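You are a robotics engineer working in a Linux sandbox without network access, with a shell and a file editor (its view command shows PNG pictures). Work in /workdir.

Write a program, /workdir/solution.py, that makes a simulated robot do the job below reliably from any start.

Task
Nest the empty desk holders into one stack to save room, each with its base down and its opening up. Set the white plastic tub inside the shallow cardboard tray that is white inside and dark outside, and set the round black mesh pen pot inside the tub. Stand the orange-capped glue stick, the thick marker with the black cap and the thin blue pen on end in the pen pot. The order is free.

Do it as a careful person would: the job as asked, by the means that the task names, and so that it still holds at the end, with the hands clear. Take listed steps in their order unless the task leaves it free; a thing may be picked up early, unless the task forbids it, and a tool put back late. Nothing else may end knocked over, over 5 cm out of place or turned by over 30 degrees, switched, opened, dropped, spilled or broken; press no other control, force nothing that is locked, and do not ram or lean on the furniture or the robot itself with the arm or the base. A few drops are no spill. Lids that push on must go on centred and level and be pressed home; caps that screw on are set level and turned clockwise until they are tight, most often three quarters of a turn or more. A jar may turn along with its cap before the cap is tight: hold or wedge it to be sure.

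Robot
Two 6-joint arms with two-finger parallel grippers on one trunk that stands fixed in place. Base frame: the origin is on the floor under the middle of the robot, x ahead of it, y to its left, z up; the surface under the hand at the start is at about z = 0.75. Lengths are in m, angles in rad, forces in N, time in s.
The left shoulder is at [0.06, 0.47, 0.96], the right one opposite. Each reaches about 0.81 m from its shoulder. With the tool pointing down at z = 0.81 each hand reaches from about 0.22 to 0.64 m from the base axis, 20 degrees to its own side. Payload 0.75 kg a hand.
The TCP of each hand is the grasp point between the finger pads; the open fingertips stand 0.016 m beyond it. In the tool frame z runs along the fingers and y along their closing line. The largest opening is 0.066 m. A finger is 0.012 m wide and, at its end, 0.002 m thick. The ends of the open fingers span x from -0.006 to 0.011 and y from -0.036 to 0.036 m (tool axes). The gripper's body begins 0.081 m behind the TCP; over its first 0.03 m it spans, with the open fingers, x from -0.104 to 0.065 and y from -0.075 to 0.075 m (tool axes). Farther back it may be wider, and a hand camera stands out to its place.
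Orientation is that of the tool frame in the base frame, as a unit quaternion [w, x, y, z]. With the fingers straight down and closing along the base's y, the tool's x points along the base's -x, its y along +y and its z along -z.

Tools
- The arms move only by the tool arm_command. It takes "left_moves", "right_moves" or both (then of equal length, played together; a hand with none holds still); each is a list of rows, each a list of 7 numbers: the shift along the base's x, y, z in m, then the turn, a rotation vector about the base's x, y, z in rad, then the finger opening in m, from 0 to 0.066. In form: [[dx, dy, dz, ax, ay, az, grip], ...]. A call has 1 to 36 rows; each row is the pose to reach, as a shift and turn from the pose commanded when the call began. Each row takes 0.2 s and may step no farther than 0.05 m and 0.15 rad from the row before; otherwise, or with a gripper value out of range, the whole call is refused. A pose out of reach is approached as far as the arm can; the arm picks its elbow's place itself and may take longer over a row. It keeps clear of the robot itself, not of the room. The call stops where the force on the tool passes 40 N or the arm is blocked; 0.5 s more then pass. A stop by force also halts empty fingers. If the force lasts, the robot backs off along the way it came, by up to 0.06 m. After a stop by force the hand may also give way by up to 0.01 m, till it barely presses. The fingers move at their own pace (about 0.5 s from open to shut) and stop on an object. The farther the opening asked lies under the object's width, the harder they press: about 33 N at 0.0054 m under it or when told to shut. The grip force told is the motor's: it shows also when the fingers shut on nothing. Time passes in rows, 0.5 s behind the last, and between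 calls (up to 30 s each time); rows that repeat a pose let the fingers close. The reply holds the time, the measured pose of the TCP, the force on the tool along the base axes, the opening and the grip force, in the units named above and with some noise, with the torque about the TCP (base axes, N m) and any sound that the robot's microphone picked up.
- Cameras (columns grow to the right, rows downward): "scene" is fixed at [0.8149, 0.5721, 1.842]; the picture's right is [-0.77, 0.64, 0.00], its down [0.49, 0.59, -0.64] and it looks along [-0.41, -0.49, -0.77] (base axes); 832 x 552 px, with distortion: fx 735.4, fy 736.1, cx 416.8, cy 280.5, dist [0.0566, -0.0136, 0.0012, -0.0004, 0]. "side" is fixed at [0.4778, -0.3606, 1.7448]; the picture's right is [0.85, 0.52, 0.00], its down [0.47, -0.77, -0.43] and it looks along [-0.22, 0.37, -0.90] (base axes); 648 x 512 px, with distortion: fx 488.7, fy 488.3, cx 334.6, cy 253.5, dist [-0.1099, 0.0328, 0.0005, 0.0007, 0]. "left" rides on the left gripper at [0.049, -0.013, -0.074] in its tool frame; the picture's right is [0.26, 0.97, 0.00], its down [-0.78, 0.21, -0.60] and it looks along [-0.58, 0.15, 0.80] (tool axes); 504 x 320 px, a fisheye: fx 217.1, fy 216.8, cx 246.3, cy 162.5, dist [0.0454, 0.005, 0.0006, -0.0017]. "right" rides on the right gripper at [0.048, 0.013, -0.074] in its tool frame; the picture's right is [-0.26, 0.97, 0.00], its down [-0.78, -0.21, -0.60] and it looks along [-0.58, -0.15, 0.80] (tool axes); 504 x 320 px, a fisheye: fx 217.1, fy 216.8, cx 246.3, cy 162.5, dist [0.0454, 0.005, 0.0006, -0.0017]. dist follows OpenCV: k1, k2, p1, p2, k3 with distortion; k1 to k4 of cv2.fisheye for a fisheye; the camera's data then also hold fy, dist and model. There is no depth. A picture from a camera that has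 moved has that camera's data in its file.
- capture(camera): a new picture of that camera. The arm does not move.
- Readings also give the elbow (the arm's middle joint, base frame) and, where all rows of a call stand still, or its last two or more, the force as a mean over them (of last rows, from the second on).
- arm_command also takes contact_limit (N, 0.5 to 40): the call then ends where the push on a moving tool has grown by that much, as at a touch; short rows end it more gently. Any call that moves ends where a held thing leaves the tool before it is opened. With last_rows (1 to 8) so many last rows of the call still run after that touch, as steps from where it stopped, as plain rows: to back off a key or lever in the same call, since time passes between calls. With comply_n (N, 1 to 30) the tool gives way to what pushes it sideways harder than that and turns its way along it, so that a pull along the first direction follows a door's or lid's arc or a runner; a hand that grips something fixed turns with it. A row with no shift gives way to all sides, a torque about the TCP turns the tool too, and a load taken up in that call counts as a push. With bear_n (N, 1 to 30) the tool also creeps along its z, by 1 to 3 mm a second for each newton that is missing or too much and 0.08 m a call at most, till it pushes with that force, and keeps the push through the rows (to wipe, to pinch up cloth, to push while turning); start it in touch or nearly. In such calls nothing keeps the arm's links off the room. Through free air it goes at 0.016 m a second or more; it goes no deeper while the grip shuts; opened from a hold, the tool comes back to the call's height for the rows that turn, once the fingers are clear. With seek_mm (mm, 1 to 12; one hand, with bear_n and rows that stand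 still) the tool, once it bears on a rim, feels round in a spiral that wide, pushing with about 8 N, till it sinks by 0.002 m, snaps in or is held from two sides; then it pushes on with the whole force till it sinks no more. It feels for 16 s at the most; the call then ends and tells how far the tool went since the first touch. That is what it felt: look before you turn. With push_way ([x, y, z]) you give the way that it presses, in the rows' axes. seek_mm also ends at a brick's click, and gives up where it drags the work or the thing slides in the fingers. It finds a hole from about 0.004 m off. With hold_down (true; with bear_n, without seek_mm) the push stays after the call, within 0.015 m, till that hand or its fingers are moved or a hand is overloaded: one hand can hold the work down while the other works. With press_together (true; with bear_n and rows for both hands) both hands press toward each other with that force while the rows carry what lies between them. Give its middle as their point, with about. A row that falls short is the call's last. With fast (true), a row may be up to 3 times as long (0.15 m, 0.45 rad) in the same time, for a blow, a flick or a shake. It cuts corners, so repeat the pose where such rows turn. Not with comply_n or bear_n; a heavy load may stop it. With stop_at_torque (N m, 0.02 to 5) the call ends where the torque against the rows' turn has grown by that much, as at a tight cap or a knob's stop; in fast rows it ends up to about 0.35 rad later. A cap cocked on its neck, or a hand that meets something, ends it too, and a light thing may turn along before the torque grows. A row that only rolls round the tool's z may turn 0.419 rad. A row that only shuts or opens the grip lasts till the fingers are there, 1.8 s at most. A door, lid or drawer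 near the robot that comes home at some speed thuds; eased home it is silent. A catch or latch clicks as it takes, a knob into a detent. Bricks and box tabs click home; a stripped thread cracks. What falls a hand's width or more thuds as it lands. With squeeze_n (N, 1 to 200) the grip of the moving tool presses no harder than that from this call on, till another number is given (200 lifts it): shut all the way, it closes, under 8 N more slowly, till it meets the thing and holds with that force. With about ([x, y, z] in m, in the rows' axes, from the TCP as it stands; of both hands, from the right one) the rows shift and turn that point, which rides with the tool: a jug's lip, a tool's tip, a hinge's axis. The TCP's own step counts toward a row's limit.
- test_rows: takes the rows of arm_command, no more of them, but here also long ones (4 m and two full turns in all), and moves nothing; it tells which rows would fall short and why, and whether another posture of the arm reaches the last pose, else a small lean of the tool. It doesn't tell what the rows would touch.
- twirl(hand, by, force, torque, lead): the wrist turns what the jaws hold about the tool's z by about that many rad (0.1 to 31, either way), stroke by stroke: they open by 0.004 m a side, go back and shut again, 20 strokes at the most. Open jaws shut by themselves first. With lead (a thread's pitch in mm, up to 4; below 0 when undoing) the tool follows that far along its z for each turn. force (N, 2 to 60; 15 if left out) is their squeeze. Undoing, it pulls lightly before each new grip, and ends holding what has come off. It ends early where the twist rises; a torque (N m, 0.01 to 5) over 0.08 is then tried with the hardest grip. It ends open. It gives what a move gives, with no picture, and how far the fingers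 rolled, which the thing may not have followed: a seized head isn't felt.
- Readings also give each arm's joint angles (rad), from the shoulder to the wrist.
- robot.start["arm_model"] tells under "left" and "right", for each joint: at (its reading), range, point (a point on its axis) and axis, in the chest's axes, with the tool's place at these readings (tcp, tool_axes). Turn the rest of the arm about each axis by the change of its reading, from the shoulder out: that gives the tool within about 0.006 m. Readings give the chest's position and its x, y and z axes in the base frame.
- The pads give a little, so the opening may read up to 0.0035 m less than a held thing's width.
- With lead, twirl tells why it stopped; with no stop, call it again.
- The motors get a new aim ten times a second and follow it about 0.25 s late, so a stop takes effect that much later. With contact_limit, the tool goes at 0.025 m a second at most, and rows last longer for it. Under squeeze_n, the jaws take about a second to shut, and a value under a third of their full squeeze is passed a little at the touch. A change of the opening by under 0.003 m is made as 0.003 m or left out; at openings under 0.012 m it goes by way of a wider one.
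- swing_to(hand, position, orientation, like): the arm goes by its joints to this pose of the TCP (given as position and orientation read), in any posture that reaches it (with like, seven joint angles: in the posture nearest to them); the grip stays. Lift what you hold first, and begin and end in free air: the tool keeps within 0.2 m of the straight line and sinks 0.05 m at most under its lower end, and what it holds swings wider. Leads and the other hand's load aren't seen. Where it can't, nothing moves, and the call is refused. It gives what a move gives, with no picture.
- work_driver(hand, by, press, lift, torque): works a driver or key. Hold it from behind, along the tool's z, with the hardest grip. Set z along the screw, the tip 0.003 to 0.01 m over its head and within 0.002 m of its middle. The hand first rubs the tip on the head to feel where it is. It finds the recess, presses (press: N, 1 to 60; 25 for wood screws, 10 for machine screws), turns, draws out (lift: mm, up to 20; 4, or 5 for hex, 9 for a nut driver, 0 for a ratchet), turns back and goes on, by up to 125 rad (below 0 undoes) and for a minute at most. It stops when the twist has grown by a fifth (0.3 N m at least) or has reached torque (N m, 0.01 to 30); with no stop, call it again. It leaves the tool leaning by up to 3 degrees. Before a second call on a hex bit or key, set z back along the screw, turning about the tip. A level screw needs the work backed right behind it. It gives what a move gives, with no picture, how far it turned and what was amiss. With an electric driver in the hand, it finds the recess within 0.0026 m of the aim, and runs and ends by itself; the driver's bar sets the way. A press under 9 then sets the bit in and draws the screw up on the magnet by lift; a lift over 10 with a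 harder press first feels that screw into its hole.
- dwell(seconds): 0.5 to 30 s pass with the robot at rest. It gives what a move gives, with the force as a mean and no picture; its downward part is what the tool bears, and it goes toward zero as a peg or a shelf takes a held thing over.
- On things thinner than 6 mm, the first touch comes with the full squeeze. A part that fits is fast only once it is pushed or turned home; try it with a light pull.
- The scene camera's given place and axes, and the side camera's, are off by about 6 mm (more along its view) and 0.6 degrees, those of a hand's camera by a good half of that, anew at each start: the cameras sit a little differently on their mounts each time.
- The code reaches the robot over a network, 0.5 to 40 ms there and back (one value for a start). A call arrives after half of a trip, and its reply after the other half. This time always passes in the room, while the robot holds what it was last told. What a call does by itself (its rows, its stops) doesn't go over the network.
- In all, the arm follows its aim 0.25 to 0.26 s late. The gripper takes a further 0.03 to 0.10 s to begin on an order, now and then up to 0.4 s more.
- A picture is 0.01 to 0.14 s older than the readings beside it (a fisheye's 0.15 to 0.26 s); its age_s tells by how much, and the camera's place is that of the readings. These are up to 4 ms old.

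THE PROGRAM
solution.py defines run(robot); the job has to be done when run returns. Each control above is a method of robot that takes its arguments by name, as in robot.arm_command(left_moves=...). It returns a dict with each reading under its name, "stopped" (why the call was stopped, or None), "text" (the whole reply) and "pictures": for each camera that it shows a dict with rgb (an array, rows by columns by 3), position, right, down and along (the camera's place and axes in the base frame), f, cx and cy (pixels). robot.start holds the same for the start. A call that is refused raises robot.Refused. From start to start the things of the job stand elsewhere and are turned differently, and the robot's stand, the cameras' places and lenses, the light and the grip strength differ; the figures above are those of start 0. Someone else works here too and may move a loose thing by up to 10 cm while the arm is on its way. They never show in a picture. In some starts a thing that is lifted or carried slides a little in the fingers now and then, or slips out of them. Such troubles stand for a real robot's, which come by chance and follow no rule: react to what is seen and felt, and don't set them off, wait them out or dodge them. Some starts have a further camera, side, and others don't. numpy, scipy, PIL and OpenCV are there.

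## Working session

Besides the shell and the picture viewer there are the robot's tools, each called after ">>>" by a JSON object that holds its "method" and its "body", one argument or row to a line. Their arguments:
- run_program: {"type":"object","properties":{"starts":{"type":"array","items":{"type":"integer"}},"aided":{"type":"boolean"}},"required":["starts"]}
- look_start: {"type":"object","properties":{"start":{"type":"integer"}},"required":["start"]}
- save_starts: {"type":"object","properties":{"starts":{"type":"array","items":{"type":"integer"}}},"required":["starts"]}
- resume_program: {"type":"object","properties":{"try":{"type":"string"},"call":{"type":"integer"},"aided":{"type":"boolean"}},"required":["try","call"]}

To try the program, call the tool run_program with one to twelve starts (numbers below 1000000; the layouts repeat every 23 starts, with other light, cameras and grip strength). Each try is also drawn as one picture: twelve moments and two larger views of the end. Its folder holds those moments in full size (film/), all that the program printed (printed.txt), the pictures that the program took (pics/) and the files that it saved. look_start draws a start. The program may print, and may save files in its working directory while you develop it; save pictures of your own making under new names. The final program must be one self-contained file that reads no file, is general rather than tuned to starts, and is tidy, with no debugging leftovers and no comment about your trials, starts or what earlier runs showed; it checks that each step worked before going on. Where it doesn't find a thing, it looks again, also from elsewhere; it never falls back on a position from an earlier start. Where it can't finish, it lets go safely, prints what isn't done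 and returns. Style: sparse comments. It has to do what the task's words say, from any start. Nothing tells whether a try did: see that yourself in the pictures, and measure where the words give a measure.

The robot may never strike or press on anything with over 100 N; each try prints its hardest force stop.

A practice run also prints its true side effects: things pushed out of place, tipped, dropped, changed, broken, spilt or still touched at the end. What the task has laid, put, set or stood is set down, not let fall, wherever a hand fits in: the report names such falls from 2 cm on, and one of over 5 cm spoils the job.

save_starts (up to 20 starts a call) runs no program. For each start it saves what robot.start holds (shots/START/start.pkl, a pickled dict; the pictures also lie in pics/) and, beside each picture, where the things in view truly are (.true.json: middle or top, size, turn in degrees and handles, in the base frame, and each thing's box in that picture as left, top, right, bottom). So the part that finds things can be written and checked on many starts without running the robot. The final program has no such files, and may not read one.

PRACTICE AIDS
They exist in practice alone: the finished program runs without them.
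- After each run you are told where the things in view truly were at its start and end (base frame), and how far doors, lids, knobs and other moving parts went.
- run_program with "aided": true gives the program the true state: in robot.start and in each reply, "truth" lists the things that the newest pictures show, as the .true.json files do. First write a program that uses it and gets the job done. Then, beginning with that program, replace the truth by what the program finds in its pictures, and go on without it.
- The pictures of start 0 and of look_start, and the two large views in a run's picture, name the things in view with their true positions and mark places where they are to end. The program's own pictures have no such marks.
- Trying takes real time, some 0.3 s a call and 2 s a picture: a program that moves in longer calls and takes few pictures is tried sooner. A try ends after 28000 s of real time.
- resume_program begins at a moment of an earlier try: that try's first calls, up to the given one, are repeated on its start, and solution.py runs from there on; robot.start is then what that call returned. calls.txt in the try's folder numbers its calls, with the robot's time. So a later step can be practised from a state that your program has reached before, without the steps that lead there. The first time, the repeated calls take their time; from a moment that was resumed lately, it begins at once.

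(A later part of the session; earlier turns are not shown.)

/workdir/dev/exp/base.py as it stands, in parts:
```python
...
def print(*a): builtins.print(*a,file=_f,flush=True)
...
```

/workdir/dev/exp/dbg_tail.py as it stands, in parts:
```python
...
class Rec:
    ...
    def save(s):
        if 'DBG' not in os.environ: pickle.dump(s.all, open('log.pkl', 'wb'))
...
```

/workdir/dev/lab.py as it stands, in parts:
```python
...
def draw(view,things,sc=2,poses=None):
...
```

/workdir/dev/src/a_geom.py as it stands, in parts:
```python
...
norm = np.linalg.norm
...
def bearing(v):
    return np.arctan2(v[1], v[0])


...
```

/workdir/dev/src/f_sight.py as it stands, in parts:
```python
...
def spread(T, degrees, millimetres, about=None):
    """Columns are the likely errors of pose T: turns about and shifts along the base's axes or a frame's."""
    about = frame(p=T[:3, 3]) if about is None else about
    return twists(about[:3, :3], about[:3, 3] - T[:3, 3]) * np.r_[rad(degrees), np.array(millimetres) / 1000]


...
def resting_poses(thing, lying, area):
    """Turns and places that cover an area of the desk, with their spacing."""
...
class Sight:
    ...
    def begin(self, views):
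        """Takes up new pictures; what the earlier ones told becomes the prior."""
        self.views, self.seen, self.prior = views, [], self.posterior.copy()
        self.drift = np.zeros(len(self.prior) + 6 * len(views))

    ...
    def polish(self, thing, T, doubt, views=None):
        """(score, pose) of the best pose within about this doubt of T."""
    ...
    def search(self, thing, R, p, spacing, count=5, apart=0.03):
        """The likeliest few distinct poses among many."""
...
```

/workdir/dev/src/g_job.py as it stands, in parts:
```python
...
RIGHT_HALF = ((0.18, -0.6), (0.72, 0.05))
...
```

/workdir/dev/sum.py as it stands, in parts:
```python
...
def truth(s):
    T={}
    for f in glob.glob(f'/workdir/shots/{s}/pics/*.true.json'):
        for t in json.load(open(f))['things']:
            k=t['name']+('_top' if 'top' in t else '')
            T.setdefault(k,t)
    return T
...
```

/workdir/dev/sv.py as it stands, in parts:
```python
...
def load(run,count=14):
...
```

```bash
cd /workdir/dev; cat src/g_job.py; cat exp/dbg_tail.py
```

```text
WHOLE_DESK = ((0.18, -0.6), (0.74, 0.6))
LEFT_HALF = ((0.18, -0.1), (0.74, 0.58))
RIGHT_HALF = ((0.18, -0.6), (0.72, 0.05))
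# x and y of the spot looked at, heading, slant, distance, spin
SURVEY = {
    "right": [(0.32, -0.25, 0, 0, 0.42, 0), (0.52, -0.22, 0, 22, 0.44, 0), (0.42, -0.28, 0, 5, 0.42, 80),
              (0.43, -0.05, 80, 25, 0.44, 0), (0.45, -0.15, 40, 30, 0.42, -80)],
    "left": [(0.25, 0.24, 0, 0, 0.38, 0), (0.4, 0.26, 0, 10, 0.4, 0), (0.54, 0.24, 0, 25, 0.38, 0),
             (0.44, 0.36, 0, 8, 0.36, 80), (0.42, 0.14, -40, 15, 0.36, -50), (0.42, -0.08, -80, 35, 0.46, 0),
             (0.52, 0.14, -30, 30, 0.38, 150), (0.45, 0.36, 90, 25, 0.34, 0), (0.3, 0.24, 180, 22, 0.32, 180)]}
ATTEMPTS = 6


def around(T, reach):
    return T[:2, 3] - reach, T[:2, 3] + reach


class Job:
    def __init__(self, robot):
        self.robot, self.desk = robot, Desk()
        self.arms = left, right = Arm(robot, "left"), Arm(robot, "right")
        left.other, right.other = right, left
        self.planner, self.sight = Planner(self.desk, self.arms), Sight(self.desk, self.arms)

    def drive(self, arm, path, step):
        if path is None:
            raise Trouble(f"no free way for the {arm.name} arm")
        stopped = arm.follow(path, step)
        for hand in self.arms:
            if hand.load and (hand.width < hand.load.thinnest or hand is arm and "left the tool" in str(stopped)):
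                lost, hand.load = hand.load, None
                lost.pose, lost.sure, lost.fell = self.desk.settled(lost, lost.pose), False, True
                self.withdraw(hand)
                raise Trouble(f"the {lost.name} slipped out of the fingers")
        if stopped:
            raise Trouble(f"the {arm.name} arm was stopped")

    def go(self, arm, T):
        self.drive(arm, self.planner.route(arm, T), 0.02 if arm.load else 0.028)

    def slide(self, arm, T, step=0.012):
        self.drive(arm, arm.line(arm.pose, T), step)

    def advance(self, arm, T, stride):
        """Goes straight toward T, stride by stride; tells whether something held the hand back."""
        start, drag = arm.pose, arm.force[2] if arm.force[2] > 3 else np.inf
        count = int(distance(start, T) / stride) + 1
        for goal in (blend(start, T, (k + 1) / count) for k in range(count)):
            self.slide(arm, goal, stride / 3)
            if (arm.pose - goal)[2, 3] > 0.003 + 0.2 * stride or arm.force[2] > drag + 6.5:
                arm.relax()
                return True
            drag = min(drag, max(arm.force[2], 3))
        return False

    def withdraw(self, arm):
        T = arm.pose
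        ways = (arm.line(T, shifted(T, length * way)) for length in (0.07, 0.05, 0.03)
                for way in ((backed(T, 1) - T)[:3, 3], -T[:3, 2]))
        self.drive(arm, next(filter(None, ways), None), 0.012)

    def park(self, arm):
        T = frame(tool(0), (0.3, 0.52 * arm.side, 1.08))
        if distance(arm.pose, T) > 0.03:
            self.go(arm, T)

    def picture(self, arm):
        return View(self.robot.capture(camera=arm.name)["pictures"][arm.name], arm)

    def scan(self, spin=0):
        """Pictures the whole desk from both hands."""
        views = []
        self.park(self.arms[0])
        for arm in self.arms[::-1]:
            arm.opening = OPEN
            for x, y, heading, slant, away, turn in SURVEY[arm.name]:
                T = arm.eye_on(np.array([x, y, TABLE]), rad(heading), rad(slant), away, rad(turn + spin))
                if arm.ik(T) is not None:
                    self.go(arm, T)
                    views.append(self.picture(arm))
            self.park(arm)
        self.sight.begin(views)

    def look_round(self, point):
        """Pictures a place from several sides with a free hand."""
        spot, views = np.array([*point[:2], TABLE + 0.04]), []
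        arm = min(self.arms, key=lambda hand: (bool(hand.load), norm(spot - hand.shoulder)))
        if not arm.other.load:
            self.park(arm.other)
        arm.opening = OPEN

        def dislike(way):
            nearness = [max(1 - norm(way - unit(spot - view.pose[:3, 3])) / 0.6, 0) for view in views]
            return 6 * sum(nearness) - 3 * way[2] ** 2 + self.sight.random.random()

        for _ in range(4):
            T = self.planner.vantage(arm, spot, 0.33, dislike, [arm.other.q])
            if T is not None:
                self.go(arm, T)
            views.append(self.picture(arm))
        self.sight.begin(views)

    def survey(self):
        desk = self.desk
        for spin in (0, -25):
            self.scan(spin)
            self.sight.anchor({desk.tray: ((0.25, -0.4), (0.7, 0.4)), desk.tub: RIGHT_HALF})
            if desk.tray.sure and desk.tub.sure:
                break
            desk.tray.pose = desk.tub.pose = None
            self.sight = Sight(desk, self.arms)
        else:
            raise Trouble("the tray and the tub weren't found")
        desk.tub.home = desk.tub.pose
        for thing in (*desk.rods, desk.pot):
            self.sight.confirm(thing, self.sight.resting(thing, LEFT_HALF, [thing in desk.rods[1:]]))
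        self.sight.clutter(LEFT_HALF)

    def adopt(self, thing, options, **caution):
        """Moves a thing, with what it holds, to the option that the pictures bear out, if there is one."""
        old, inside = thing.pose, self.desk.contents(thing)
        if self.sight.confirm(thing, options, **caution) and inside and norm((thing.pose - old)[:2, 3]) > 0.012:
            for content in inside:
                content.pose = shifted(content.pose, (thing.pose - old)[:3, 3] * (1, 1, 0))
        if not thing.sure and thing.potted:
            thing.sure = self.sight.glimpse(thing)
        return thing.sure

    def track(self, thing):
        """Tells whether the newest pictures show the thing near where it was."""
        if thing.potted:
            return self.adopt(thing, self.sight.leaning(thing))
        if self.desk.propped(thing):
            return self.adopt(thing, [(thing.pose, spread(thing.pose, (2, 2, 2), (4, 4, 2)))])
        options = self.sight.resting(thing, around(thing.pose, 0.12), [not thing.standing], thing.pose)
        return self.adopt(thing, options, handicap=0.05)

    def seek(self, thing, area):
        """Tells whether the newest pictures show the thing in an area, in any posture."""
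        desk, sight = self.desk, self.sight
        for other in desk.bins():
            if other is not thing and sight.support(other)[1] > 0.6 and not any(arm.load is other for arm in self.arms):
                self.track(other)
        options = sight.resting(thing, area, [False] * (thing not in desk.rods[1:]) + [True] * thing.round)
        options += [(T, spread(T, (5, 5, 5), (8, 8, 8))) for T, _ in options[:1]]
        if thing is not desk.tray and thing.pose is not None:
            options += sight.toppled(thing, around(thing.pose, 0.18))
        if isinstance(thing, Rod) and desk.pot.pose is not None:
            options += sight.leaning(thing)
        return self.adopt(thing, options, margin=0.2)

    def find(self, thing):
        if thing.pose is not None:
            self.look_round(thing.pose[:3, 3])
            if self.seek(thing, around(thing.pose, 0.2)):
                return
        if not any(arm.load for arm in self.arms) and not thing.potted:
            self.scan(self.sight.random.uniform(-30, 30))
            if self.seek(thing, WHOLE_DESK):
                return
        raise Trouble(f"the {thing.name} wasn't found")

    def review(self, latest):
        """Looks at the stack from several sides and follows up every thing in it."""
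        self.look_round((latest.holder if isinstance(latest, Rod) else latest).pose[:3, 3])
        for thing in self.desk.things:
            if thing is self.desk.tray or thing.placed:
                self.track(thing)

    def choose_grasp(self, thing):
        """The arm, TCP pose and opening; the farther arm helps out where the nearer one has no good grasp."""
        near, options = self.planner.nearest_arm(thing.pose[:3, 3]), []
        for arm in (near, near.other):
            grasp = None if options and options[0][0] < 4 else self.planner.best_grasp(arm, thing)
            if grasp:
                options.append((grasp[0] + (arm is not near), arm, *grasp[2:]))
        if not options:
            raise Trouble(f"the {thing.name} is out of reach")
        return min(options, key=lambda option: option[0])[1:]

    def approach(self, thing):
        """Brings an open hand just above the thing, looking twice on the way; gives the arm and its grasp."""
        for _ in range(4):
            arm, T, arm.opening = self.choose_grasp(thing)
            if ball_gap(arm.other.balls(arm.other.q), arm.balls(arm.ik(backed(T, 0.06)))) < 0.08:
                self.park(arm.other)
            for height, move in ((0.06, self.go), (0.038, self.slide)):
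                move(arm, backed(T, height))
                self.sight.begin([self.picture(arm)])
                before = thing.pose[:3, 3]
                if not self.track(thing) or norm(thing.pose[:3, 3] - before) > 0.025:
                    thing.sure = False
                    self.withdraw(arm)
                    raise Trouble(f"the {thing.name} isn't where it was")
                grasp = self.planner.best_grasp(arm, thing, T)
                if not grasp or distance(T, grasp[2]) > 0.02:
                    self.withdraw(arm)
                    break
                T = grasp[2]
            else:
                return arm, T
        raise Trouble(f"the {thing.name} wasn't seen steadily")

    def fetch(self, thing):
        arm, T = self.approach(thing)
        opening, low = arm.opening, T[2, 3] < TABLE + 0.036 and not self.desk.propped(thing)
        self.slide(arm, backed(T, 0.03), 0.006)
        blocked = self.advance(arm, backed(T, 0.008 * low), 0.016)
        if low and not blocked:
            self.advance(arm, backed(T, -0.02), 0.007)
        if not blocked:
            arm.grip(0)
        if blocked or not thing.thinnest < arm.width < thing.thinnest + 0.012:
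            thing.sure = False
            self.planner.misses.append(T)
            arm.grip(opening)
            self.withdraw(arm)
            raise Trouble(f"the fingers missed the {thing.name}")
        arm.load, arm.hold, thing.fell = thing, thing.centred(inv(arm.pose) @ thing.pose), False
        self.slide(arm, self.planner.lift(arm))
        return arm

    def watch(self, arm, seat, across):
        """Brings the other hand's camera to where it sees the load above its holder, square to a direction."""
        thing = arm.load
        busy = [arm.q, arm.ik(seat), arm.ik(shifted(seat, self.planner.rise(thing) * UP))]
        target = (seat @ arm.hold)[:3, 3] * (1, 1, 0) + (0.88 if isinstance(thing, Rod) else 0.86) * UP

        def dislike(way):
            return 6 * abs(unit(way[:2]) @ unit(across[:2])) ** 2 + 4 * abs(way[2] + 0.65) + self.sight.random.random() / 2

        T = self.planner.vantage(arm.other, target, 0.36 if thing is self.desk.tub else 0.26, dislike, busy)
        arm.other.opening = OPEN
        if T is not None and distance(T, arm.other.pose) > 0.03:
            self.go(arm.other, T)

    def inspect(self, arm, seat=None):
        """Measures where the holder is and how the load sits in the fingers; with a seat, from one more side."""
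        thing, views = arm.load, [self.picture(hand) for hand in (arm, arm.other)]
        if seat is not None:
            self.watch(arm, seat, thing.holder.pose[:3, 3] - views[1].pose[:3, 3])
            views.append(self.picture(arm.other))
        self.sight.begin(views)
        self.track(thing.holder)
        if self.sight.confirm(thing, self.sight.gripped(arm), handicap=0.08):
            arm.hold = inv(arm.pose) @ thing.pose

    def seat(self, arm, former=None):
        best = self.planner.best_seat(arm, arm.load, arm.hold, former)
        if not best:
            raise Trouble(f"no way to set the {arm.load.name} into the {arm.load.holder.name}")
        return best[1]

    def line_up(self, arm):
        """Brings the load just above its holder, looking twice on the way; gives the TCP pose at its seat."""
        thing, T, seen = arm.load, self.seat(arm), False
        for _ in range(3):
            self.watch(arm, T, np.cross(T[:3, 1], UP))
            for drop, move in ((0, self.go), (0.016, self.slide)):
                move(arm, shifted(T, (self.planner.rise(thing) - drop) * UP))
                self.inspect(arm, T if isinstance(thing, Rod) else None)
                if not thing.holder.sure:
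                    raise Trouble(f"the {thing.holder.name} isn't where it was")
                aimed, T, seen = T, self.seat(arm, T), seen or thing.sure
                if distance(aimed, T) > 0.02:
                    break
                if drop and seen:
                    return T
        raise Trouble(f"the {thing.name} wasn't lined up")

    def deliver(self, arm):
        thing, T = arm.load, self.line_up(arm)
        above = shifted(T, (self.planner.rise(thing) - 0.018) * UP)
        self.slide(arm, above, 0.006)
        touched = self.advance(arm, shifted(T, 0.008 * UP), 0.02) or self.advance(arm, shifted(T, -0.024 * UP), 0.007)
        if isinstance(thing, Bin):
            self.inspect(arm)
        if not (touched and thing.placed):
            self.slide(arm, above)
            raise Trouble(f"the {thing.name} didn't come to rest in the {thing.holder.name}")
        self.let_go(arm)
        self.review(thing)

    def let_go(self, arm):
        thing, arm.load = arm.load, None
        thing.sure = False
        arm.grip(self.planner.release(thing))
        self.withdraw(arm)

    def put_back(self, arm):
        """Sets the load down where it is easy to take again or, with no way there, right under the hand."""
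        rest = self.planner.best_seat(arm, arm.load, arm.hold, aside=True)
        path = rest and self.planner.route(arm, shifted(rest[1], 0.04 * UP))
        if path:
            self.drive(arm, path, 0.02)
        self.advance(arm, shifted(arm.pose, (TABLE - 0.02 - arm.load.foot) * UP), 0.01)
        arm.load.returns += 1
        self.let_go(arm)

    def attempt(self, action, *arguments):
        try:
            action(*arguments)
        except Exception as trouble:  # whatever it is, the hands still have to let go safely
            print(f"Setback: {trouble}.")

    def empty_hands(self):
        for arm in self.arms * 3:
            if arm.load:
                self.attempt(self.put_back, arm)

    def proceed(self, thing):
        """Takes a thing from wherever it is now into its holder."""
        arm = next((arm for arm in self.arms if arm.load is thing), None)
        for each in [thing.holder] + [thing] * (not arm):
            if not each.sure:
                self.find(each)
        if arm or not thing.placed:
            arm = arm or self.fetch(thing)
            (self.deliver if self.planner.best_seat(arm, thing, arm.hold) else self.put_back)(arm)

    def place(self, thing):
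        for count in range(1, ATTEMPTS + 1):
            self.attempt(self.proceed, thing)
            if thing.sure and thing.placed and not any(arm.load for arm in self.arms):
                return
            if count % 3 == 0:
                self.empty_hands()

    def unfinished(self):
        return [thing for thing in self.desk.things[1:] if not (thing.sure and thing.placed)]

    def work(self):
        self.survey()
        for thing in self.desk.things[1:] * 2:
            if thing in self.unfinished() and (thing.holder is self.desk.tray or thing.holder.placed):
                self.place(thing)

    def run(self):
        self.attempt(self.work)
        self.empty_hands()
        for arm in self.arms:
            self.attempt(self.park, arm)
        for thing in self.unfinished():
            print(f"Not done: the {thing.name} isn't seen in the {thing.holder.name}.")


def run(robot):
    Job(robot).run()


# ---------------- development wrapper ----------------
import pickle, time, traceback, functools, os
_f = open(os.environ.get('DBG', 'dbg.txt'), 'w'); _depth = [0]; _J = [None]
np.set_printoptions(precision=1, suppress=True, linewidth=200)
NAMES = ['cardboard tray', 'white tub', 'pen pot', 'glue stick', 'marker pen', 'pen']
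def dbg(*a): print(f'{_J[0].robot.n:3d}' + ' ' * _depth[0], *a, file=_f, flush=True)
class Rec:
    def __init__(s, robot):
        s.r = robot; s.start = robot.start; s.Refused = robot.Refused; s.all = [('start', {}, robot.start)]; s.last = dict(robot.start); s.truth = {}; s.n = 0; s.upd(robot.start)
    def upd(s, r):
        for t in r.get('truth', []) or []:
            if 'top' not in t: s.truth[t['name']] = dict(t, n=s.n)
    def __getattr__(s, name):
        def call(**kw):
            r = getattr(s.r, name)(**kw); s.last.update(r); s.n += 1; s.all.append((name, kw, dict(s.last, pictures=r.get('pictures', {}), truth=r.get('truth')))); s.upd(r)
            if r.get('stopped') and ('contact_limit' not in kw or 'left the' in r['stopped']): dbg('STOP', r['stopped'][:150])
            return r
        return call
    def save(s):
        if 'DBG' not in os.environ: pickle.dump(s.all, open('log.pkl', 'wb'))
def _mid(th, T): return apply(T, UP * th.height / 2) if isinstance(th, Bin) else T[:3, 3]
def _st(th):
    J = _J[0]
    if th.pose is None: return f'{th.name}: None'
    t = J.robot.truth.get(NAMES[J.desk.things.index(th)]); f, v = J.sight.support(th); c = _mid(th, th.pose)
    s = f'{th.name} @{(c*1e3).round().astype(int)} lean {np.degrees(np.arccos(abs(th.pose[2,2]))):.0f} sup {f:.2f}/{v:.2f}'
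    if t: s += f" err {((c-t['centre'])*1e3).round().astype(int)} tilt {t.get('tilt')}" + ('' if J.robot.n - t['n'] < 2 else f" (old {t['n']})")
    return s
def _desc(T): return f"{(T[:3,3]*1e3).round().astype(int)} h{np.degrees(bearing(T[:3,2])):.0f} t{np.degrees(np.arccos(-T[2,2])):.0f} {'camlow' if T[2,0]<0 else 'camhi'}"
def _wrap(cls, name, post=None, pre=None):
    if not hasattr(cls, name): return
    f = getattr(cls, name)
    def g(self, *a, **k):
        if pre: dbg(name, pre(self, *a, **k))
        _depth[0] += 1; t0 = time.time()
        try: r = f(self, *a, **k)
        except Exception as e:
            if not getattr(e, 'told', 0): dbg('TROUBLE', name, e if isinstance(e, Trouble) else traceback.format_exc()); e.told = 1
            raise
        finally: _depth[0] -= 1
        if post: dbg(name, post(self, r, *a, **k), f'({time.time()-t0:.0f}s)' if time.time() - t0 > 2.5 and cls is not Job else '')
        return r
    setattr(cls, name, g)
def _mv(J, r, arm, T, *a, **k): return f"{arm.name[0]} {_desc(T)} e{((arm.pose-T)[:3,3]*1e3).round().astype(int)} {np.degrees(norm(turn_between(T,arm.pose))):.1f}d w{arm.width*1e3:.1f}" + (' TOUCH' if r else '') + (f' lag{_lag}' if r is not None else '')
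_wrap(Job, 'go', _mv); _wrap(Job, 'advance', _mv)
_sl = Job.slide; _wrap(Job, 'slide', _mv); _sv = Job.slide; _adv = Job.advance; _lag = []
def _quiet(J, arm, T, *a): _sl(J, arm, T, *a); _lag.append(round((arm.pose - T)[2, 3] * 1e3))
def _advance(J, arm, T, stride):
    Job.slide = _quiet; _lag.clear()
    try: return _adv(J, arm, T, stride)
    finally: Job.slide = _sv
Job.advance = _advance
_wrap(Job, 'survey', lambda J, r, *a: '\n      '.join([''] + [_st(t) for t in J.desk.things] + [f"clutter {(J.desk.clutter*1e3).round().astype(int).tolist()} stamp {J.robot.truth.get('rubber stamp',{}).get('centre')}"]))
_wrap(Job, 'track', lambda J, r, th, *a, **k: f'{r} {_st(th)}')
_wrap(Job, 'find', lambda J, r, th, *a, **k: _st(th), lambda J, th, *a, **k: th.name)
_wrap(Job, 'fetch', None, lambda J, th: f'=== {th.name}')
_wrap(Job, 'review', None, lambda J, th: '===')
_wrap(Job, 'seek', lambda J, r, th, *a, **k: f'{r} {_st(th)}')
_wrap(Job, 'inspect', lambda J, r, arm, *a, **k: f'{arm.load.sure} {_st(arm.load)} hold {(_mid(arm.load,arm.hold)*1e3).round().astype(int)} {arm.hold[:3,2].round(2).tolist()}')
_wrap(Job, 'put_back', None, lambda J, a: '==='); _wrap(Job, 'place'); _wrap(Job, 'proceed'); _wrap(Job, 'deliver')
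_wrap(Planner, 'best_grasp', lambda P, r, *a, **k: r and f'{r[0]:.1f} {_desc(r[2])}')
_snaps = []; _pic = Job.picture; _begin = Sight.begin
def _picture(J, arm):
    v = _pic(J, arm); v.n = J.robot.n; return v
def _snap(S, views):
    if views and hasattr(views[0], 'n'):
        th = S.desk.things
        _snaps.append(dict(shots=[v.n for v in views], post=S.posterior.copy(), things=[(t.pose, t.sure) for t in th], clutter=S.desk.clutter,
                           arms=[(a.offset, a.mount, a.load and th.index(a.load), a.hold, a.opening) for a in S.arms]))
    _begin(S, views)
Job.picture = _picture; Sight.begin = _snap
def run(robot):
    robot = Rec(robot); _J[0] = Job(robot)
    try: _J[0].run()
    except Exception:
        print(traceback.format_exc()[-400:]); dbg(traceback.format_exc())
    finally:
        robot.save(); pickle.dump(_snaps, open(os.environ.get('SNAP', 'snaps.pkl'), 'wb'))
```

```bash
cd /workdir/dev; cat sv.py svt.py replay.py; ls ../runs | tail -40; head -30 ../runs/017_start111/dbg.txt | cut -c1-200
```

```text
"""sv.py: runs the survey's perception on logged survey pictures and caches the Job."""
from replay import *
from replay import _J
class Rb:
    n=0
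RUNS=[f'008_start{k}' for k in (46,47,51,52,54,57,59,62,64,68)]+[f'010_start{k}' for k in (70,71,72,73)]
def load(run,count=14):
    L=pickle.load(open(f'/workdir/runs/{run}/log.pkl','rb')); rb=Rb(); rb.start=L[0][2]; rb.truth={}; J=_J[0]=Job(rb); views=[]; last=dict(L[0][2])
    for n,kw,r in L:
        last.update(r)
        for t in r.get('truth') or []:
            if 'top' not in t: rb.truth[t['name']]=dict(t,n=0)
        for a in J.arms: a.note(last)
        if n=='capture' and kw['camera'] in('left','right'):
            views.append(View(r['pictures'][kw['camera']],J.arms[kw['camera']=='right']))
            if len(views)==count: break
    return J,views
def surveyed(run):
    f=f'/tmp/sv_{run}.pkl'; J,views=load(run); d,s=J.desk,J.sight; s.begin(views)
    if os.path.exists(f):
        poses,arms,slacks=pickle.load(open(f,'rb'))
        for t,T in zip(d.things,poses): t.pose=T
        for a,(o,m) in zip(J.arms,arms): a.offset,a.mount=o,m
        for v,k in zip(views,slacks): v.slack=k; v.place()
    else:
        s.anchor({d.tray: ((0.25, -0.4), (0.7, 0.4)), d.tub: RIGHT_HALF})
        for t in (*d.rods, d.pot): s.locate(t, LEFT_HALF, [t in d.rods[1:]])
        pickle.dump(([t.pose for t in d.things],[(a.offset,a.mount) for a in J.arms],[v.slack for v in views]),open(f,'wb'))
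    return J
"""svt.py PREFIX.. : survey regression (rods) on logged pictures."""
import sys; sys.path.insert(0,'/workdir/dev')
from sv import *
for run_ in sorted(os.path.basename(p) for pre in sys.argv[1:] for p in glob.glob(f'/workdir/runs/{pre}*')):
    J,views=load(run_); J.scan=lambda spin=0:J.sight.begin(views); J.sight.clutter=lambda a:None; D=J.desk; out=[]
    J.survey(); tp=J.robot.truth['pen pot']; e0=apply(D.pot.pose,UP*.049)-tp['centre']
    for th in D.rods:
        t=J.robot.truth[NAMES[D.things.index(th)]]
        if th.pose is None: out.append(f'{th.name} NONE'); continue
        f,v=J.sight.support(th); e=th.pose[:3,3]-t['centre']-e0
        out.append(f"{th.name[0]} {f:.1f}/{v:.1f} e{norm(e)*1e3:.0f}"+('' if th is D.glue else f" y{(np.degrees(bearing(th.pose[:3,2]))-t['yaw']+90)%360-90:.0f}"))
    print(run_[1:].replace('start',''),' | '.join(out),flush=True)
"""replay.py RUN : feeds the logged replies to the current source (commands are ignored)."""
import sys,os,pickle,glob
os.environ.setdefault('DBG','/tmp/replay.txt'); os.environ.setdefault('SNAP','/tmp/snaps.pkl')
for f in sorted(glob.glob('/workdir/dev/src/*.py'))+['/workdir/dev/exp/dbg_tail.py']: exec(compile(open(f).read(),f,'exec'))
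from common import grid
class End(BaseException): pass
class Fake:
    class Refused(Exception): pass
    def __init__(s,run,stop=None): s.L=pickle.load(open(f'/workdir/runs/{run}/log.pkl','rb')); s.start=s.L[0][2]; s.k=0; s.stop=stop
    def __getattr__(s,name):
        def call(**kw):
            s.k+=1
            if s.k>=len(s.L) or s.stop and s.k>s.stop: raise End('end')
            n,k0,r=s.L[s.k]
            if n!=name or set(k0)!=set(kw) or kw.get('camera')!=k0.get('camera'): raise End(f'diverged at {s.k}')
            return r
        return call
def replay(name,stop=None):
    try: run(Fake(name,stop))
    except End as e: dbg(e)
    return _J[0]
def draw(view,things,sc=2,poses=None):
    im=(255*(view.image[:,:,2::-1].clip(0,255)/255)**.75*(.55+.45*view.image[:,:,3:])).astype(np.uint8); im=cv2.resize(im,None,fx=sc,fy=sc,interpolation=cv2.INTER_CUBIC)
    for i,th in enumerate(things):
        T=th.pose if poses is None else poses[i]
        if T is None: continue
        P,n,size,uv,step,_=(a[0] for a in view.probe(th.edges,T[None,:3,:3],T[None,:3,3])); r=th.edges['radius'][:,None]/size*(th.edges['radius'][:,None]>.003)
        for u,v in (np.vstack([uv-step*r,uv+step*r])+.5)*sc-.5:
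            if abs(u)<5000 and abs(v)<5000: cv2.circle(im,(int(round(u)),int(round(v))),1,(0,0,255),-1)
    return im
class Rb: n=0
@functools.lru_cache(2)
def logs(run): return [pickle.load(open(f'/workdir/runs/{run}/{f}.pkl','rb')) for f in('log','snaps')]
def at(run,n):
    """The Job as it stood when the pictures around capture n were taken up."""
    L,S=logs(run); s=next(s for s in S if max(s['shots'])>=n); rb=Rb(); rb.start=L[0][2]; rb.truth={}; rb.n=max(s['shots']); J=_J[0]=Job(rb); views=[]
    for k in range(rb.n+1):
        for t in L[k][2].get('truth') or []:
            if 'top' not in t: rb.truth[t['name']]=dict(t,n=k)
    for a,(o,m,l,h,op) in zip(J.arms,s['arms']): a.offset,a.mount,a.hold,a.opening,a.load=o,m,h,op,l and J.desk.things[l]
    for k in s['shots']:
        for a in J.arms: a.note(L[k][2])
        c=L[k][1]['camera']; views.append(View(L[k][2]['pictures'][c],J.arms[c=='right'])); views[-1].n=k
    for t,(T,u) in zip(J.desk.things,s['things']): t.pose,t.sure=T,u
    J.desk.clutter=s['clutter']; J.sight.posterior=s['post'].copy(); _begin(J.sight,views); J.picture=lambda arm:next(v for v in views if v.arm is arm)
    return J
def sheet(J,sc=1.5): return [cv2.putText(draw(v,J.desk.things,sc),str(v.n),(5,25),0,.8,(0,255,255),2) for v in J.sight.views]
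def save(ims,cols=None): cv2.imwrite('/workdir/view/a.png',grid(ims,cols or (2 if len(ims)<5 else 3)))
def zoom(J,things,p=None,half=55,sc=3):
    out=[]; p=apply(J.desk.pot.pose,UP*.08) if p is None else p
    for v in J.sight.views:
        im=cv2.copyMakeBorder(draw(v,things,sc),400,400,400,400,0); u,w=np.int32(v.project(p).clip(0,[504,320])*sc+400); h=half*sc
        out.append(cv2.putText(im[w-h:w+h,u-h:u+h].copy(),str(v.n),(5,25),0,.8,(0,255,255),2))
    return out
st=_st; JJ=_J
if __name__=='__main__':
    if len(sys.argv)==2: replay(sys.argv[1])
    else:
        ims=[]
        for n in sys.argv[2:]:
            J=at(sys.argv[1],int(n)); arm=next((a for a in J.arms if a.load),None)
            if arm and len(J.sight.views)==2: J.inspect(arm)
            ims+=sheet(J)
        save(ims)
012_start79
013_start70
013_start75
013_start77
013_start78
013_start87
014_start75
014_start80
014_start81
014_start82
014_start83
014_start84
015_start110
015_start85
015_start86
015_start88
015_start89
015_start90
015_start91
015_start93
016_start100
016_start92
016_start94
016_start95
016_start96
016_start97
016_start98
016_start99
017_start101
017_start102
017_start103
017_start104
017_start105
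017_start106
017_start107
017_start108
017_start109
017_start111
017_start112
017_start113
  1  go l [ 300  520 1080] h0 t0 camlow e[ 0 -2  2] 0.3d w66.1 
  2  go r [ 355 -263 1089] h180 t10 camhi e[1 0 1] 0.3d w66.1 
  4  go r [ 418 -233 1096] h0 t12 camlow e[-2 -1 -3] 0.8d w66.1 
  6  go r [ 384 -317 1087] h72 t10 camhi e[0 2 4] 0.6d w66.1 
  8  go r [ 422 -170 1090] h80 t15 camlow e[-2 -2  0] 0.9d w66.1 
 10  go r [ 312 -223 1053] h20 t30 camhi e[ 2  1 -2] 1.0d w66.1 
 12  go r [ 300 -520 1080] h0 t0 camlow e[0 2 2] 0.4d w66.1 
 13  go l [ 285  253 1049] h180 t10 camhi e[ 1  3 -2] 0.3d w66.1 
 15  go l [ 380  273 1070] h180 t0 camhi e[-1 -2  0] 0.3d w66.1 
 17  go l [ 446  253 1036] h0 t15 camlow e[1 1 1] 0.2d w66.1 
 19  go l [ 420  327 1029] h58 t12 camhi e[-1  0  2] 0.5d w66.1 
 21  go l [ 397  206 1022] h-82 t11 camhi e[-1  0 -1] 0.9d w66.1 
 23  go l [ 400  108 1080] h-80 t25 camlow e[ 1  1 -1] 0.8d w66.1 
 25  go l [358 200 997] h-22 t39 camhi e[-1 -1 -1] 0.5d w66.1 
 28  go l [437 283 999] h90 t15 camlow e[ 0 -1 -1] 0.9d w66.1 
 30  go l [422 253 958] h180 t32 camhi e[ 1  1 -1] 0.4d w66.1 
 32  go l [ 300  520 1080] h0 t0 camlow e[-1 -4  2] 0.3d w66.1 
 32 survey 
      cardboard tray @[420 -34 773] lean 0 sup 1.35/2.17 err [-5  0  0] tilt 0
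      white tub @[450  36 799] lean 1 sup 0.60/2.60 err [ 45 273  -1] tilt 0
      pen pot @[332 174 799] lean 1 sup 0.50/0.90 err [-5 -2  0] tilt 0
      glue stick @[417 229 799] lean 0 sup 3.72/5.34 err [-6  1  1] tilt 0
      marker @[558 148 758] lean 90 sup 4.40/4.58 err [-5  2 -1] tilt 0
      blue pen @[320 311 754] lean 90 sup 5.70/5.86 err [-8 -1 -1] tilt 0
      clutter [[459, 365, 832], [705, 206, 824]] stamp [0.466, 0.364, 0.789] 
 32   fetch === white tub
 32    best_grasp 0.4 [450 113 841] h-90 t18 camhi 
 33    go l [450 132 898] h-90 t18 camhi e[-2  4  0] 0.4d w46.0 
 34    track True white tub @[441  26 802] lean 0 sup 0.30/0.36 err [ 36 263   2] tilt 0 
 34    best_grasp 1.5 [441 104 842] h-90 t19 camhi 
```

```bash
cd /workdir/dev; cat > /tmp/a1.py <<'E'
import sys; sys.path.insert(0,'/workdir/dev')
from sv import *
J,views=load('017_start111'); D,S=J.desk,J.sight; S.begin(views)
print(J.robot.truth['white tub'], J.robot.truth['cardboard tray'])
for thing, area in {D.tray: ((0.25, -0.4), (0.7, 0.4)), D.tub: RIGHT_HALF}.items():
    for T in S.search(thing, *resting_poses(thing, False, area), count=6):
        seen = {view: S.polish(thing, T, spread(T, (1.5, 1.5, 3), (15, 15, 6)), [view]) for view in S.views}
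        print(thing.name,(T[:2,3]*1e3).round(),round(np.degrees(bearing(T[:3,0]))),round(sum(s**2 for s,_ in seen.values()),2),[round(s,2) for s,_ in seen.values()])
save([draw(v,[],1) for v in views[:5]+views[9:12]],4)
E
python3 /tmp/a1.py
```

```text
{'name': 'white tub', 'centre': [0.405, -0.237, 0.8], 'size': [0.27, 0.17, 0.1], 'yaw': -180.0, 'tilt': 0, 'foot_top_z': [0.75, 0.85], 'n': 0} {'name': 'cardboard tray', 'centre': [0.425, -0.034, 0.773], 'size': [0.262, 0.419, 0.046], 'yaw': -90.0, 'tilt': 0, 'foot_top_z': [0.75, 0.796], 'n': 0}
cardboard tray [436. -59.] 0 1.63 [np.float64(0.22), np.float64(0.2), np.float64(0.02), np.float64(0.39), np.float64(0.3), np.float64(0.22), np.float64(0.23), np.float64(0.29), np.float64(0.5), np.float64(0.3), np.float64(0.61), np.float64(0.62), np.float64(0.0), np.float64(0.13)]
cardboard tray [428. -34.] 171 1.16 [np.float64(0.2), np.float64(0.04), np.float64(0.0), np.float64(0.36), np.float64(0.14), np.float64(0.0), np.float64(0.21), np.float64(0.28), np.float64(0.5), np.float64(0.3), np.float64(0.57), np.float64(0.41), np.float64(0.0), np.float64(0.13)]
cardboard tray [436. -19.] 0 1.47 [np.float64(0.21), np.float64(0.22), np.float64(0.0), np.float64(0.46), np.float64(0.26), np.float64(0.22), np.float64(0.23), np.float64(0.28), np.float64(0.5), np.float64(0.3), np.float64(0.63), np.float64(0.41), np.float64(0.0), np.float64(0.13)]
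cardboard tray [396. -59.] 0 0.78 [np.float64(0.2), np.float64(0.12), np.float64(0.02), np.float64(0.25), np.float64(0.29), np.float64(0.19), np.float64(0.23), np.float64(0.21), np.float64(0.33), np.float64(0.28), np.float64(0.37), np.float64(0.32), np.float64(0.0), np.float64(0.13)]
cardboard tray [464. -60.] 171 0.9 [np.float64(0.13), np.float64(0.11), np.float64(0.0), np.float64(0.0), np.float64(0.33), np.float64(0.17), np.float64(0.21), np.float64(0.27), np.float64(0.51), np.float64(0.29), np.float64(0.3), np.float64(0.41), np.float64(0.0), np.float64(0.1)]
cardboard tray [476. -59.] 0 1.28 [np.float64(0.14), np.float64(0.2), np.float64(0.0), np.float64(0.24), np.float64(0.26), np.float64(0.17), np.float64(0.23), np.float64(0.29), np.float64(0.51), np.float64(0.3), np.float64(0.45), np.float64(0.6), np.float64(0.0), np.float64(0.14)]
white tub [427.  22.] 0 0.38 [np.float64(0.0), np.float64(0.0), np.float64(0.0), np.float64(0.0), np.float64(0.0), np.float64(0.23), np.float64(0.16), np.float64(0.22), np.float64(0.27), np.float64(0.13), np.float64(0.15), np.float64(0.36), np.float64(0.0), np.float64(0.1)]
white tub [457.  10.] 171 0.27 [np.float64(0.0), np.float64(0.03), np.float64(0.0), np.float64(0.0), np.float64(0.0), np.float64(0.0), np.float64(0.12), np.float64(0.19), np.float64(0.19), np.float64(0.14), np.float64(0.21), np.float64(0.34), np.float64(0.0), np.float64(0.06)]
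white tub [467.  22.] 0 0.39 [np.float64(0.0), np.float64(0.01), np.float64(0.0), np.float64(0.0), np.float64(0.0), np.float64(0.0), np.float64(0.15), np.float64(0.23), np.float64(0.32), np.float64(0.14), np.float64(0.22), np.float64(0.35), np.float64(0.0), np.float64(0.13)]
white tub [418.  16.] 171 0.25 [np.float64(0.0), np.float64(0.0), np.float64(0.0), np.float64(0.0), np.float64(0.0), np.float64(0.22), np.float64(0.13), np.float64(0.17), np.float64(0.24), np.float64(0.05), np.float64(0.09), np.float64(0.27), np.float64(0.0), np.float64(0.13)]
white tub [427. -18.] 0 0.3 [np.float64(0.14), np.float64(0.12), np.float64(0.0), np.float64(0.08), np.float64(0.04), np.float64(0.14), np.float64(0.15), np.float64(0.22), np.float64(0.08), np.float64(0.14), np.float64(0.14), np.float64(0.35), np.float64(0.0), np.float64(0.0)]
white tub [387.  22.] 0 0.25 [np.float64(0.0), np.float64(0.0), np.float64(0.0), np.float64(0.0), np.float64(0.0), np.float64(0.21), np.float64(0.15), np.float64(0.22), np.float64(0.13), np.float64(0.12), np.float64(0.14), np.float64(0.26), np.float64(0.0), np.float64(0.11)]
```

View /workdir/view/a.png

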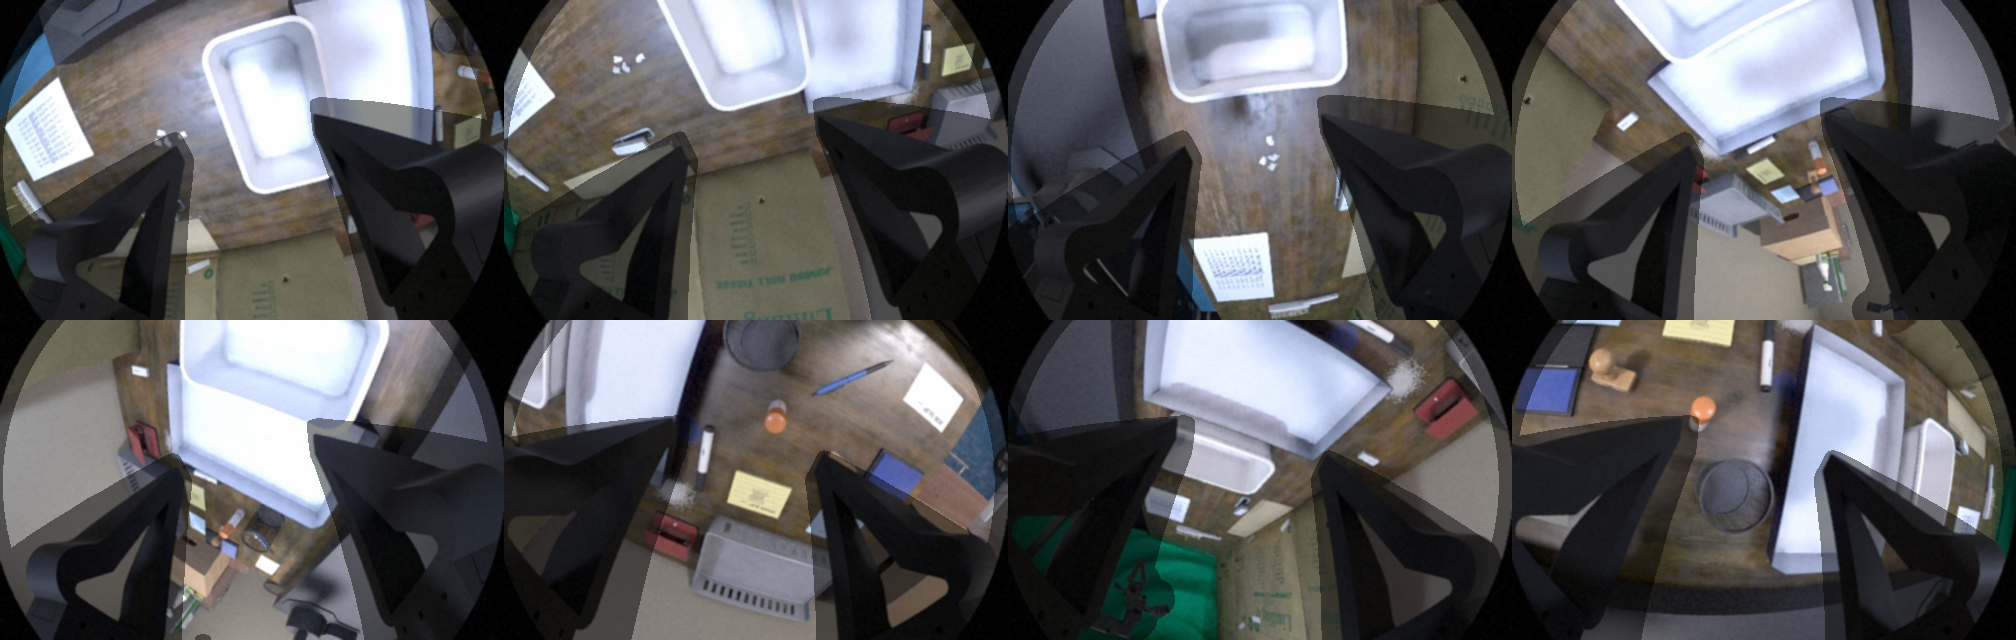

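```bash
cd /workdir/dev; ls ../runs/*/log.pkl | wc -l; cat > /tmp/mk.py <<'E'
import sys,pickle,glob,os
os.makedirs('/workdir/dev/svlogs',exist_ok=True)
for p in sorted(glob.glob('/workdir/runs/0*/log.pkl')):
    run=p.split('/')[-2]
    if run<'008' or os.path.exists(f'/workdir/dev/svlogs/{run}.pkl'): continue
    try: L=pickle.load(open(p,'rb'))
    except Exception as e: print(run,e); continue
    caps=[k for k,(n,kw,r) in enumerate(L) if n=='capture']
    if len(caps)<14: continue
    pickle.dump(L[:caps[13]+1],open(f'/workdir/dev/svlogs/{run}.pkl','wb'))
E
python3 /tmp/mk.py; cp /tmp/mk.py mksv.py; ls svlogs | wc -l; du -sh svlogs; sed -i "s#/workdir/runs/{run}/log.pkl#/workdir/dev/svlogs/{run}.pkl#" sv.py
cat > /tmp/a2.py <<'E'
import sys; sys.path.insert(0,'/workdir/dev')
from sv import *
import time
for p in sorted(glob.glob('/workdir/dev/svlogs/*'))[int(sys.argv[1])::2]:
    run_=os.path.basename(p)[:-4]
    J,views=load(run_); D,S=J.desk,J.sight; S.begin(views)
    c=np.array(J.robot.truth['white tub']['centre']); thing=D.tub; out=[]; t0=time.time()
    for vs in (views,views[:5]):
        S.views=vs; Ts=S.search(thing, *resting_poses(thing, False, RIGHT_HALF), count=12,apart=.05); S.views=views
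        ok=[norm(T[:2,3]-c[:2])<.06 for T in Ts]
        out.append(''.join('T' if o else '.' for o in ok))
    print(run_,*out,round(time.time()-t0),flush=True)
E
(python3 /tmp/a2.py 0 > /tmp/o0 & python3 /tmp/a2.py 1 > /tmp/o1; wait); sort /tmp/o0 /tmp/o1
```

```text
50
31
304M	svlogs
009_start70 TT.......... TT....T...T. 4
010_start71 TTT...T..T.. T...T.T....T 4
010_start73 TT.......... T..T.......T 3
012_start74 T..TT...T... .T......TT.. 3
012_start76 T.T..T...T.. TT...T....TT 3
012_start77 .TT.....T... ..T.T....T.. 3
013_start75 TT.....TT.T. ...T........ 3
014_start81 T.T.......T. TT......TT.. 3
014_start83 .TT.TT...... TT....T....T 3
014_start84 TT..T....... TTT......... 3
015_start85 T....TT..TT. T..TTT..T... 3
015_start86 TT..T....TTT TT..TTT...T. 3
015_start89 TT.....T..T. TT.......... 3
015_start90 .T..T....T.. TT......T.T. 3
015_start91 T...T....... T.T.....TTT. 3
016_start92 TT......T... TT....T..... 3
016_start94 TT.TT..T.T.T T..T.TTT.... 3
016_start95 TT......T... TT.......... 3
016_start99 T.T...T...TT TT..T..T.... 3
017_start101 TT..T..T.T.T ..TT........ 3
017_start102 TT.....T..TT TT...T..T... 3
017_start103 T..T......T. TT..T...T... 3
017_start104 TT....T..... TT.....T..T. 3
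017_start105 TT...T.T...T T.........T. 3
017_start106 T..TT......T TT....T.T..T 3
017_start107 TT...TT.T.T. TT..T......T 3
017_start108 T....TT.T.TT T..TTT...T.T 3
017_start109 TT..T...TTT. TT..T..T.T.. 3
017_start111 ....TT..T... TT.......... 4
017_start112 TT...T...T.. TT...TT..... 3
017_start113 T...T.TT.... TT....T..... 4
```

```bash
cd /workdir/dev; cat > /tmp/a2.py <<'E'
import sys; sys.path.insert(0,'/workdir/dev')
from sv import *
import time
for p in sorted(glob.glob('/workdir/dev/svlogs/*'))[int(sys.argv[1])::2]:
    run_=os.path.basename(p)[:-4]
    J,views=load(run_); D,S=J.desk,J.sight; S.begin(views); out=[]; t0=time.time()
    for thing, area in {D.tray: ((0.25, -0.4), (0.7, 0.4)), D.tub: RIGHT_HALF}.items():
        c=np.array(J.robot.truth[thing.name]['centre']); best=[0,0]
        full=thing.edges; thing.edges=full[full['weight']==1]
        Ts=S.search(thing, *resting_poses(thing, False, area), count=8,apart=.05); thing.edges=full
        for T in Ts:
            seen = {view: S.polish(thing, T, spread(T, (1.5, 1.5, 3), (15, 15, 6)), [view]) for view in S.views}
            ok=int(norm(T[:2,3]-c[:2])<.06); best[ok]=max(best[ok],sum(s**2 for s,_ in seen.values()))
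        out.append(''.join('T' if norm(T[:2,3]-c[:2])<.06 else '.' for T in Ts)+f' {best[1]:.2f}/{best[0]:.2f}')
    print(run_,*out,round(time.time()-t0),flush=True)
E
(python3 /tmp/a2.py 0 > /tmp/o0 & python3 /tmp/a2.py 1 > /tmp/o1; wait); sort /tmp/o0 /tmp/o1
```

```text
009_start70 TTT.T.T. 2.49/0.74 TT...... 1.41/0.75 9
010_start71 TT.T.... 2.80/1.31 TT..T... 2.64/0.28 8
010_start73 TTT..TT. 2.52/1.87 TT.....T 3.47/0.53 9
012_start74 TT.T.... 1.41/0.96 ..TT..T. 1.25/0.47 9
012_start76 TT...... 1.63/0.45 .T.T.... 1.66/0.41 10
012_start77 TTT..... 1.70/0.44 ...TT... 1.54/0.43 10
013_start75 T....... 1.74/0.98 TT..T.T. 2.07/0.29 11
014_start81 TT...... 1.53/0.46 .TT....T 1.82/0.77 11
014_start83 TT...... 1.55/0.87 ..TT.... 1.80/0.36 11
014_start84 T.T..... 2.27/1.54 TT.T...T 2.70/0.43 10
015_start85 TTTT.... 2.63/1.27 T....TTT 2.80/0.46 11
015_start86 TTT....T 2.62/0.87 TT...... 2.57/0.58 11
015_start89 TTT.T... 2.73/1.91 TT.....T 2.64/0.36 11
015_start90 T.T..... 0.77/0.57 ..T..... 0.57/0.75 11
015_start91 TTTTT.T. 1.62/0.25 T......T 1.58/0.54 12
016_start92 TT...... 2.17/1.21 T....T.. 1.76/0.68 12
016_start94 T.T.T... 2.81/1.59 TT..TT.. 2.71/0.62 12
016_start95 TTT..... 2.65/1.91 TT...... 2.58/0.54 12
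016_start99 TT..T... 1.43/0.39 .T.T.... 1.51/0.45 8
017_start101 TT.T..T. 1.70/0.57 TT..T... 1.95/0.33 9
017_start102 TT..T... 2.39/1.65 TT...... 3.09/0.46 8
017_start103 T..TT... 2.61/1.67 T....T.. 2.13/0.89 8
017_start104 TT.....T 1.59/0.42 TT....T. 1.65/0.52 9
017_start105 TT.T.... 1.67/1.02 TT...T.T 2.35/0.61 9
017_start106 TT...... 1.74/0.93 .T..T..T 1.97/0.38 10
017_start107 T.TT.T.. 2.24/1.74 TT...T.T 2.92/0.55 10
017_start108 TTTT.... 2.81/1.73 T....TTT 2.94/0.55 12
017_start109 TTT..... 2.62/1.09 TT.....T 2.56/0.71 12
017_start111 TT...... 1.63/0.75 .....T.. 1.64/0.40 11
017_start112 TTT.T... 2.66/1.10 TT...T.. 3.03/0.39 11
017_start113 T.T...T. 1.32/0.25 .T....T. 1.27/0.68 10
```

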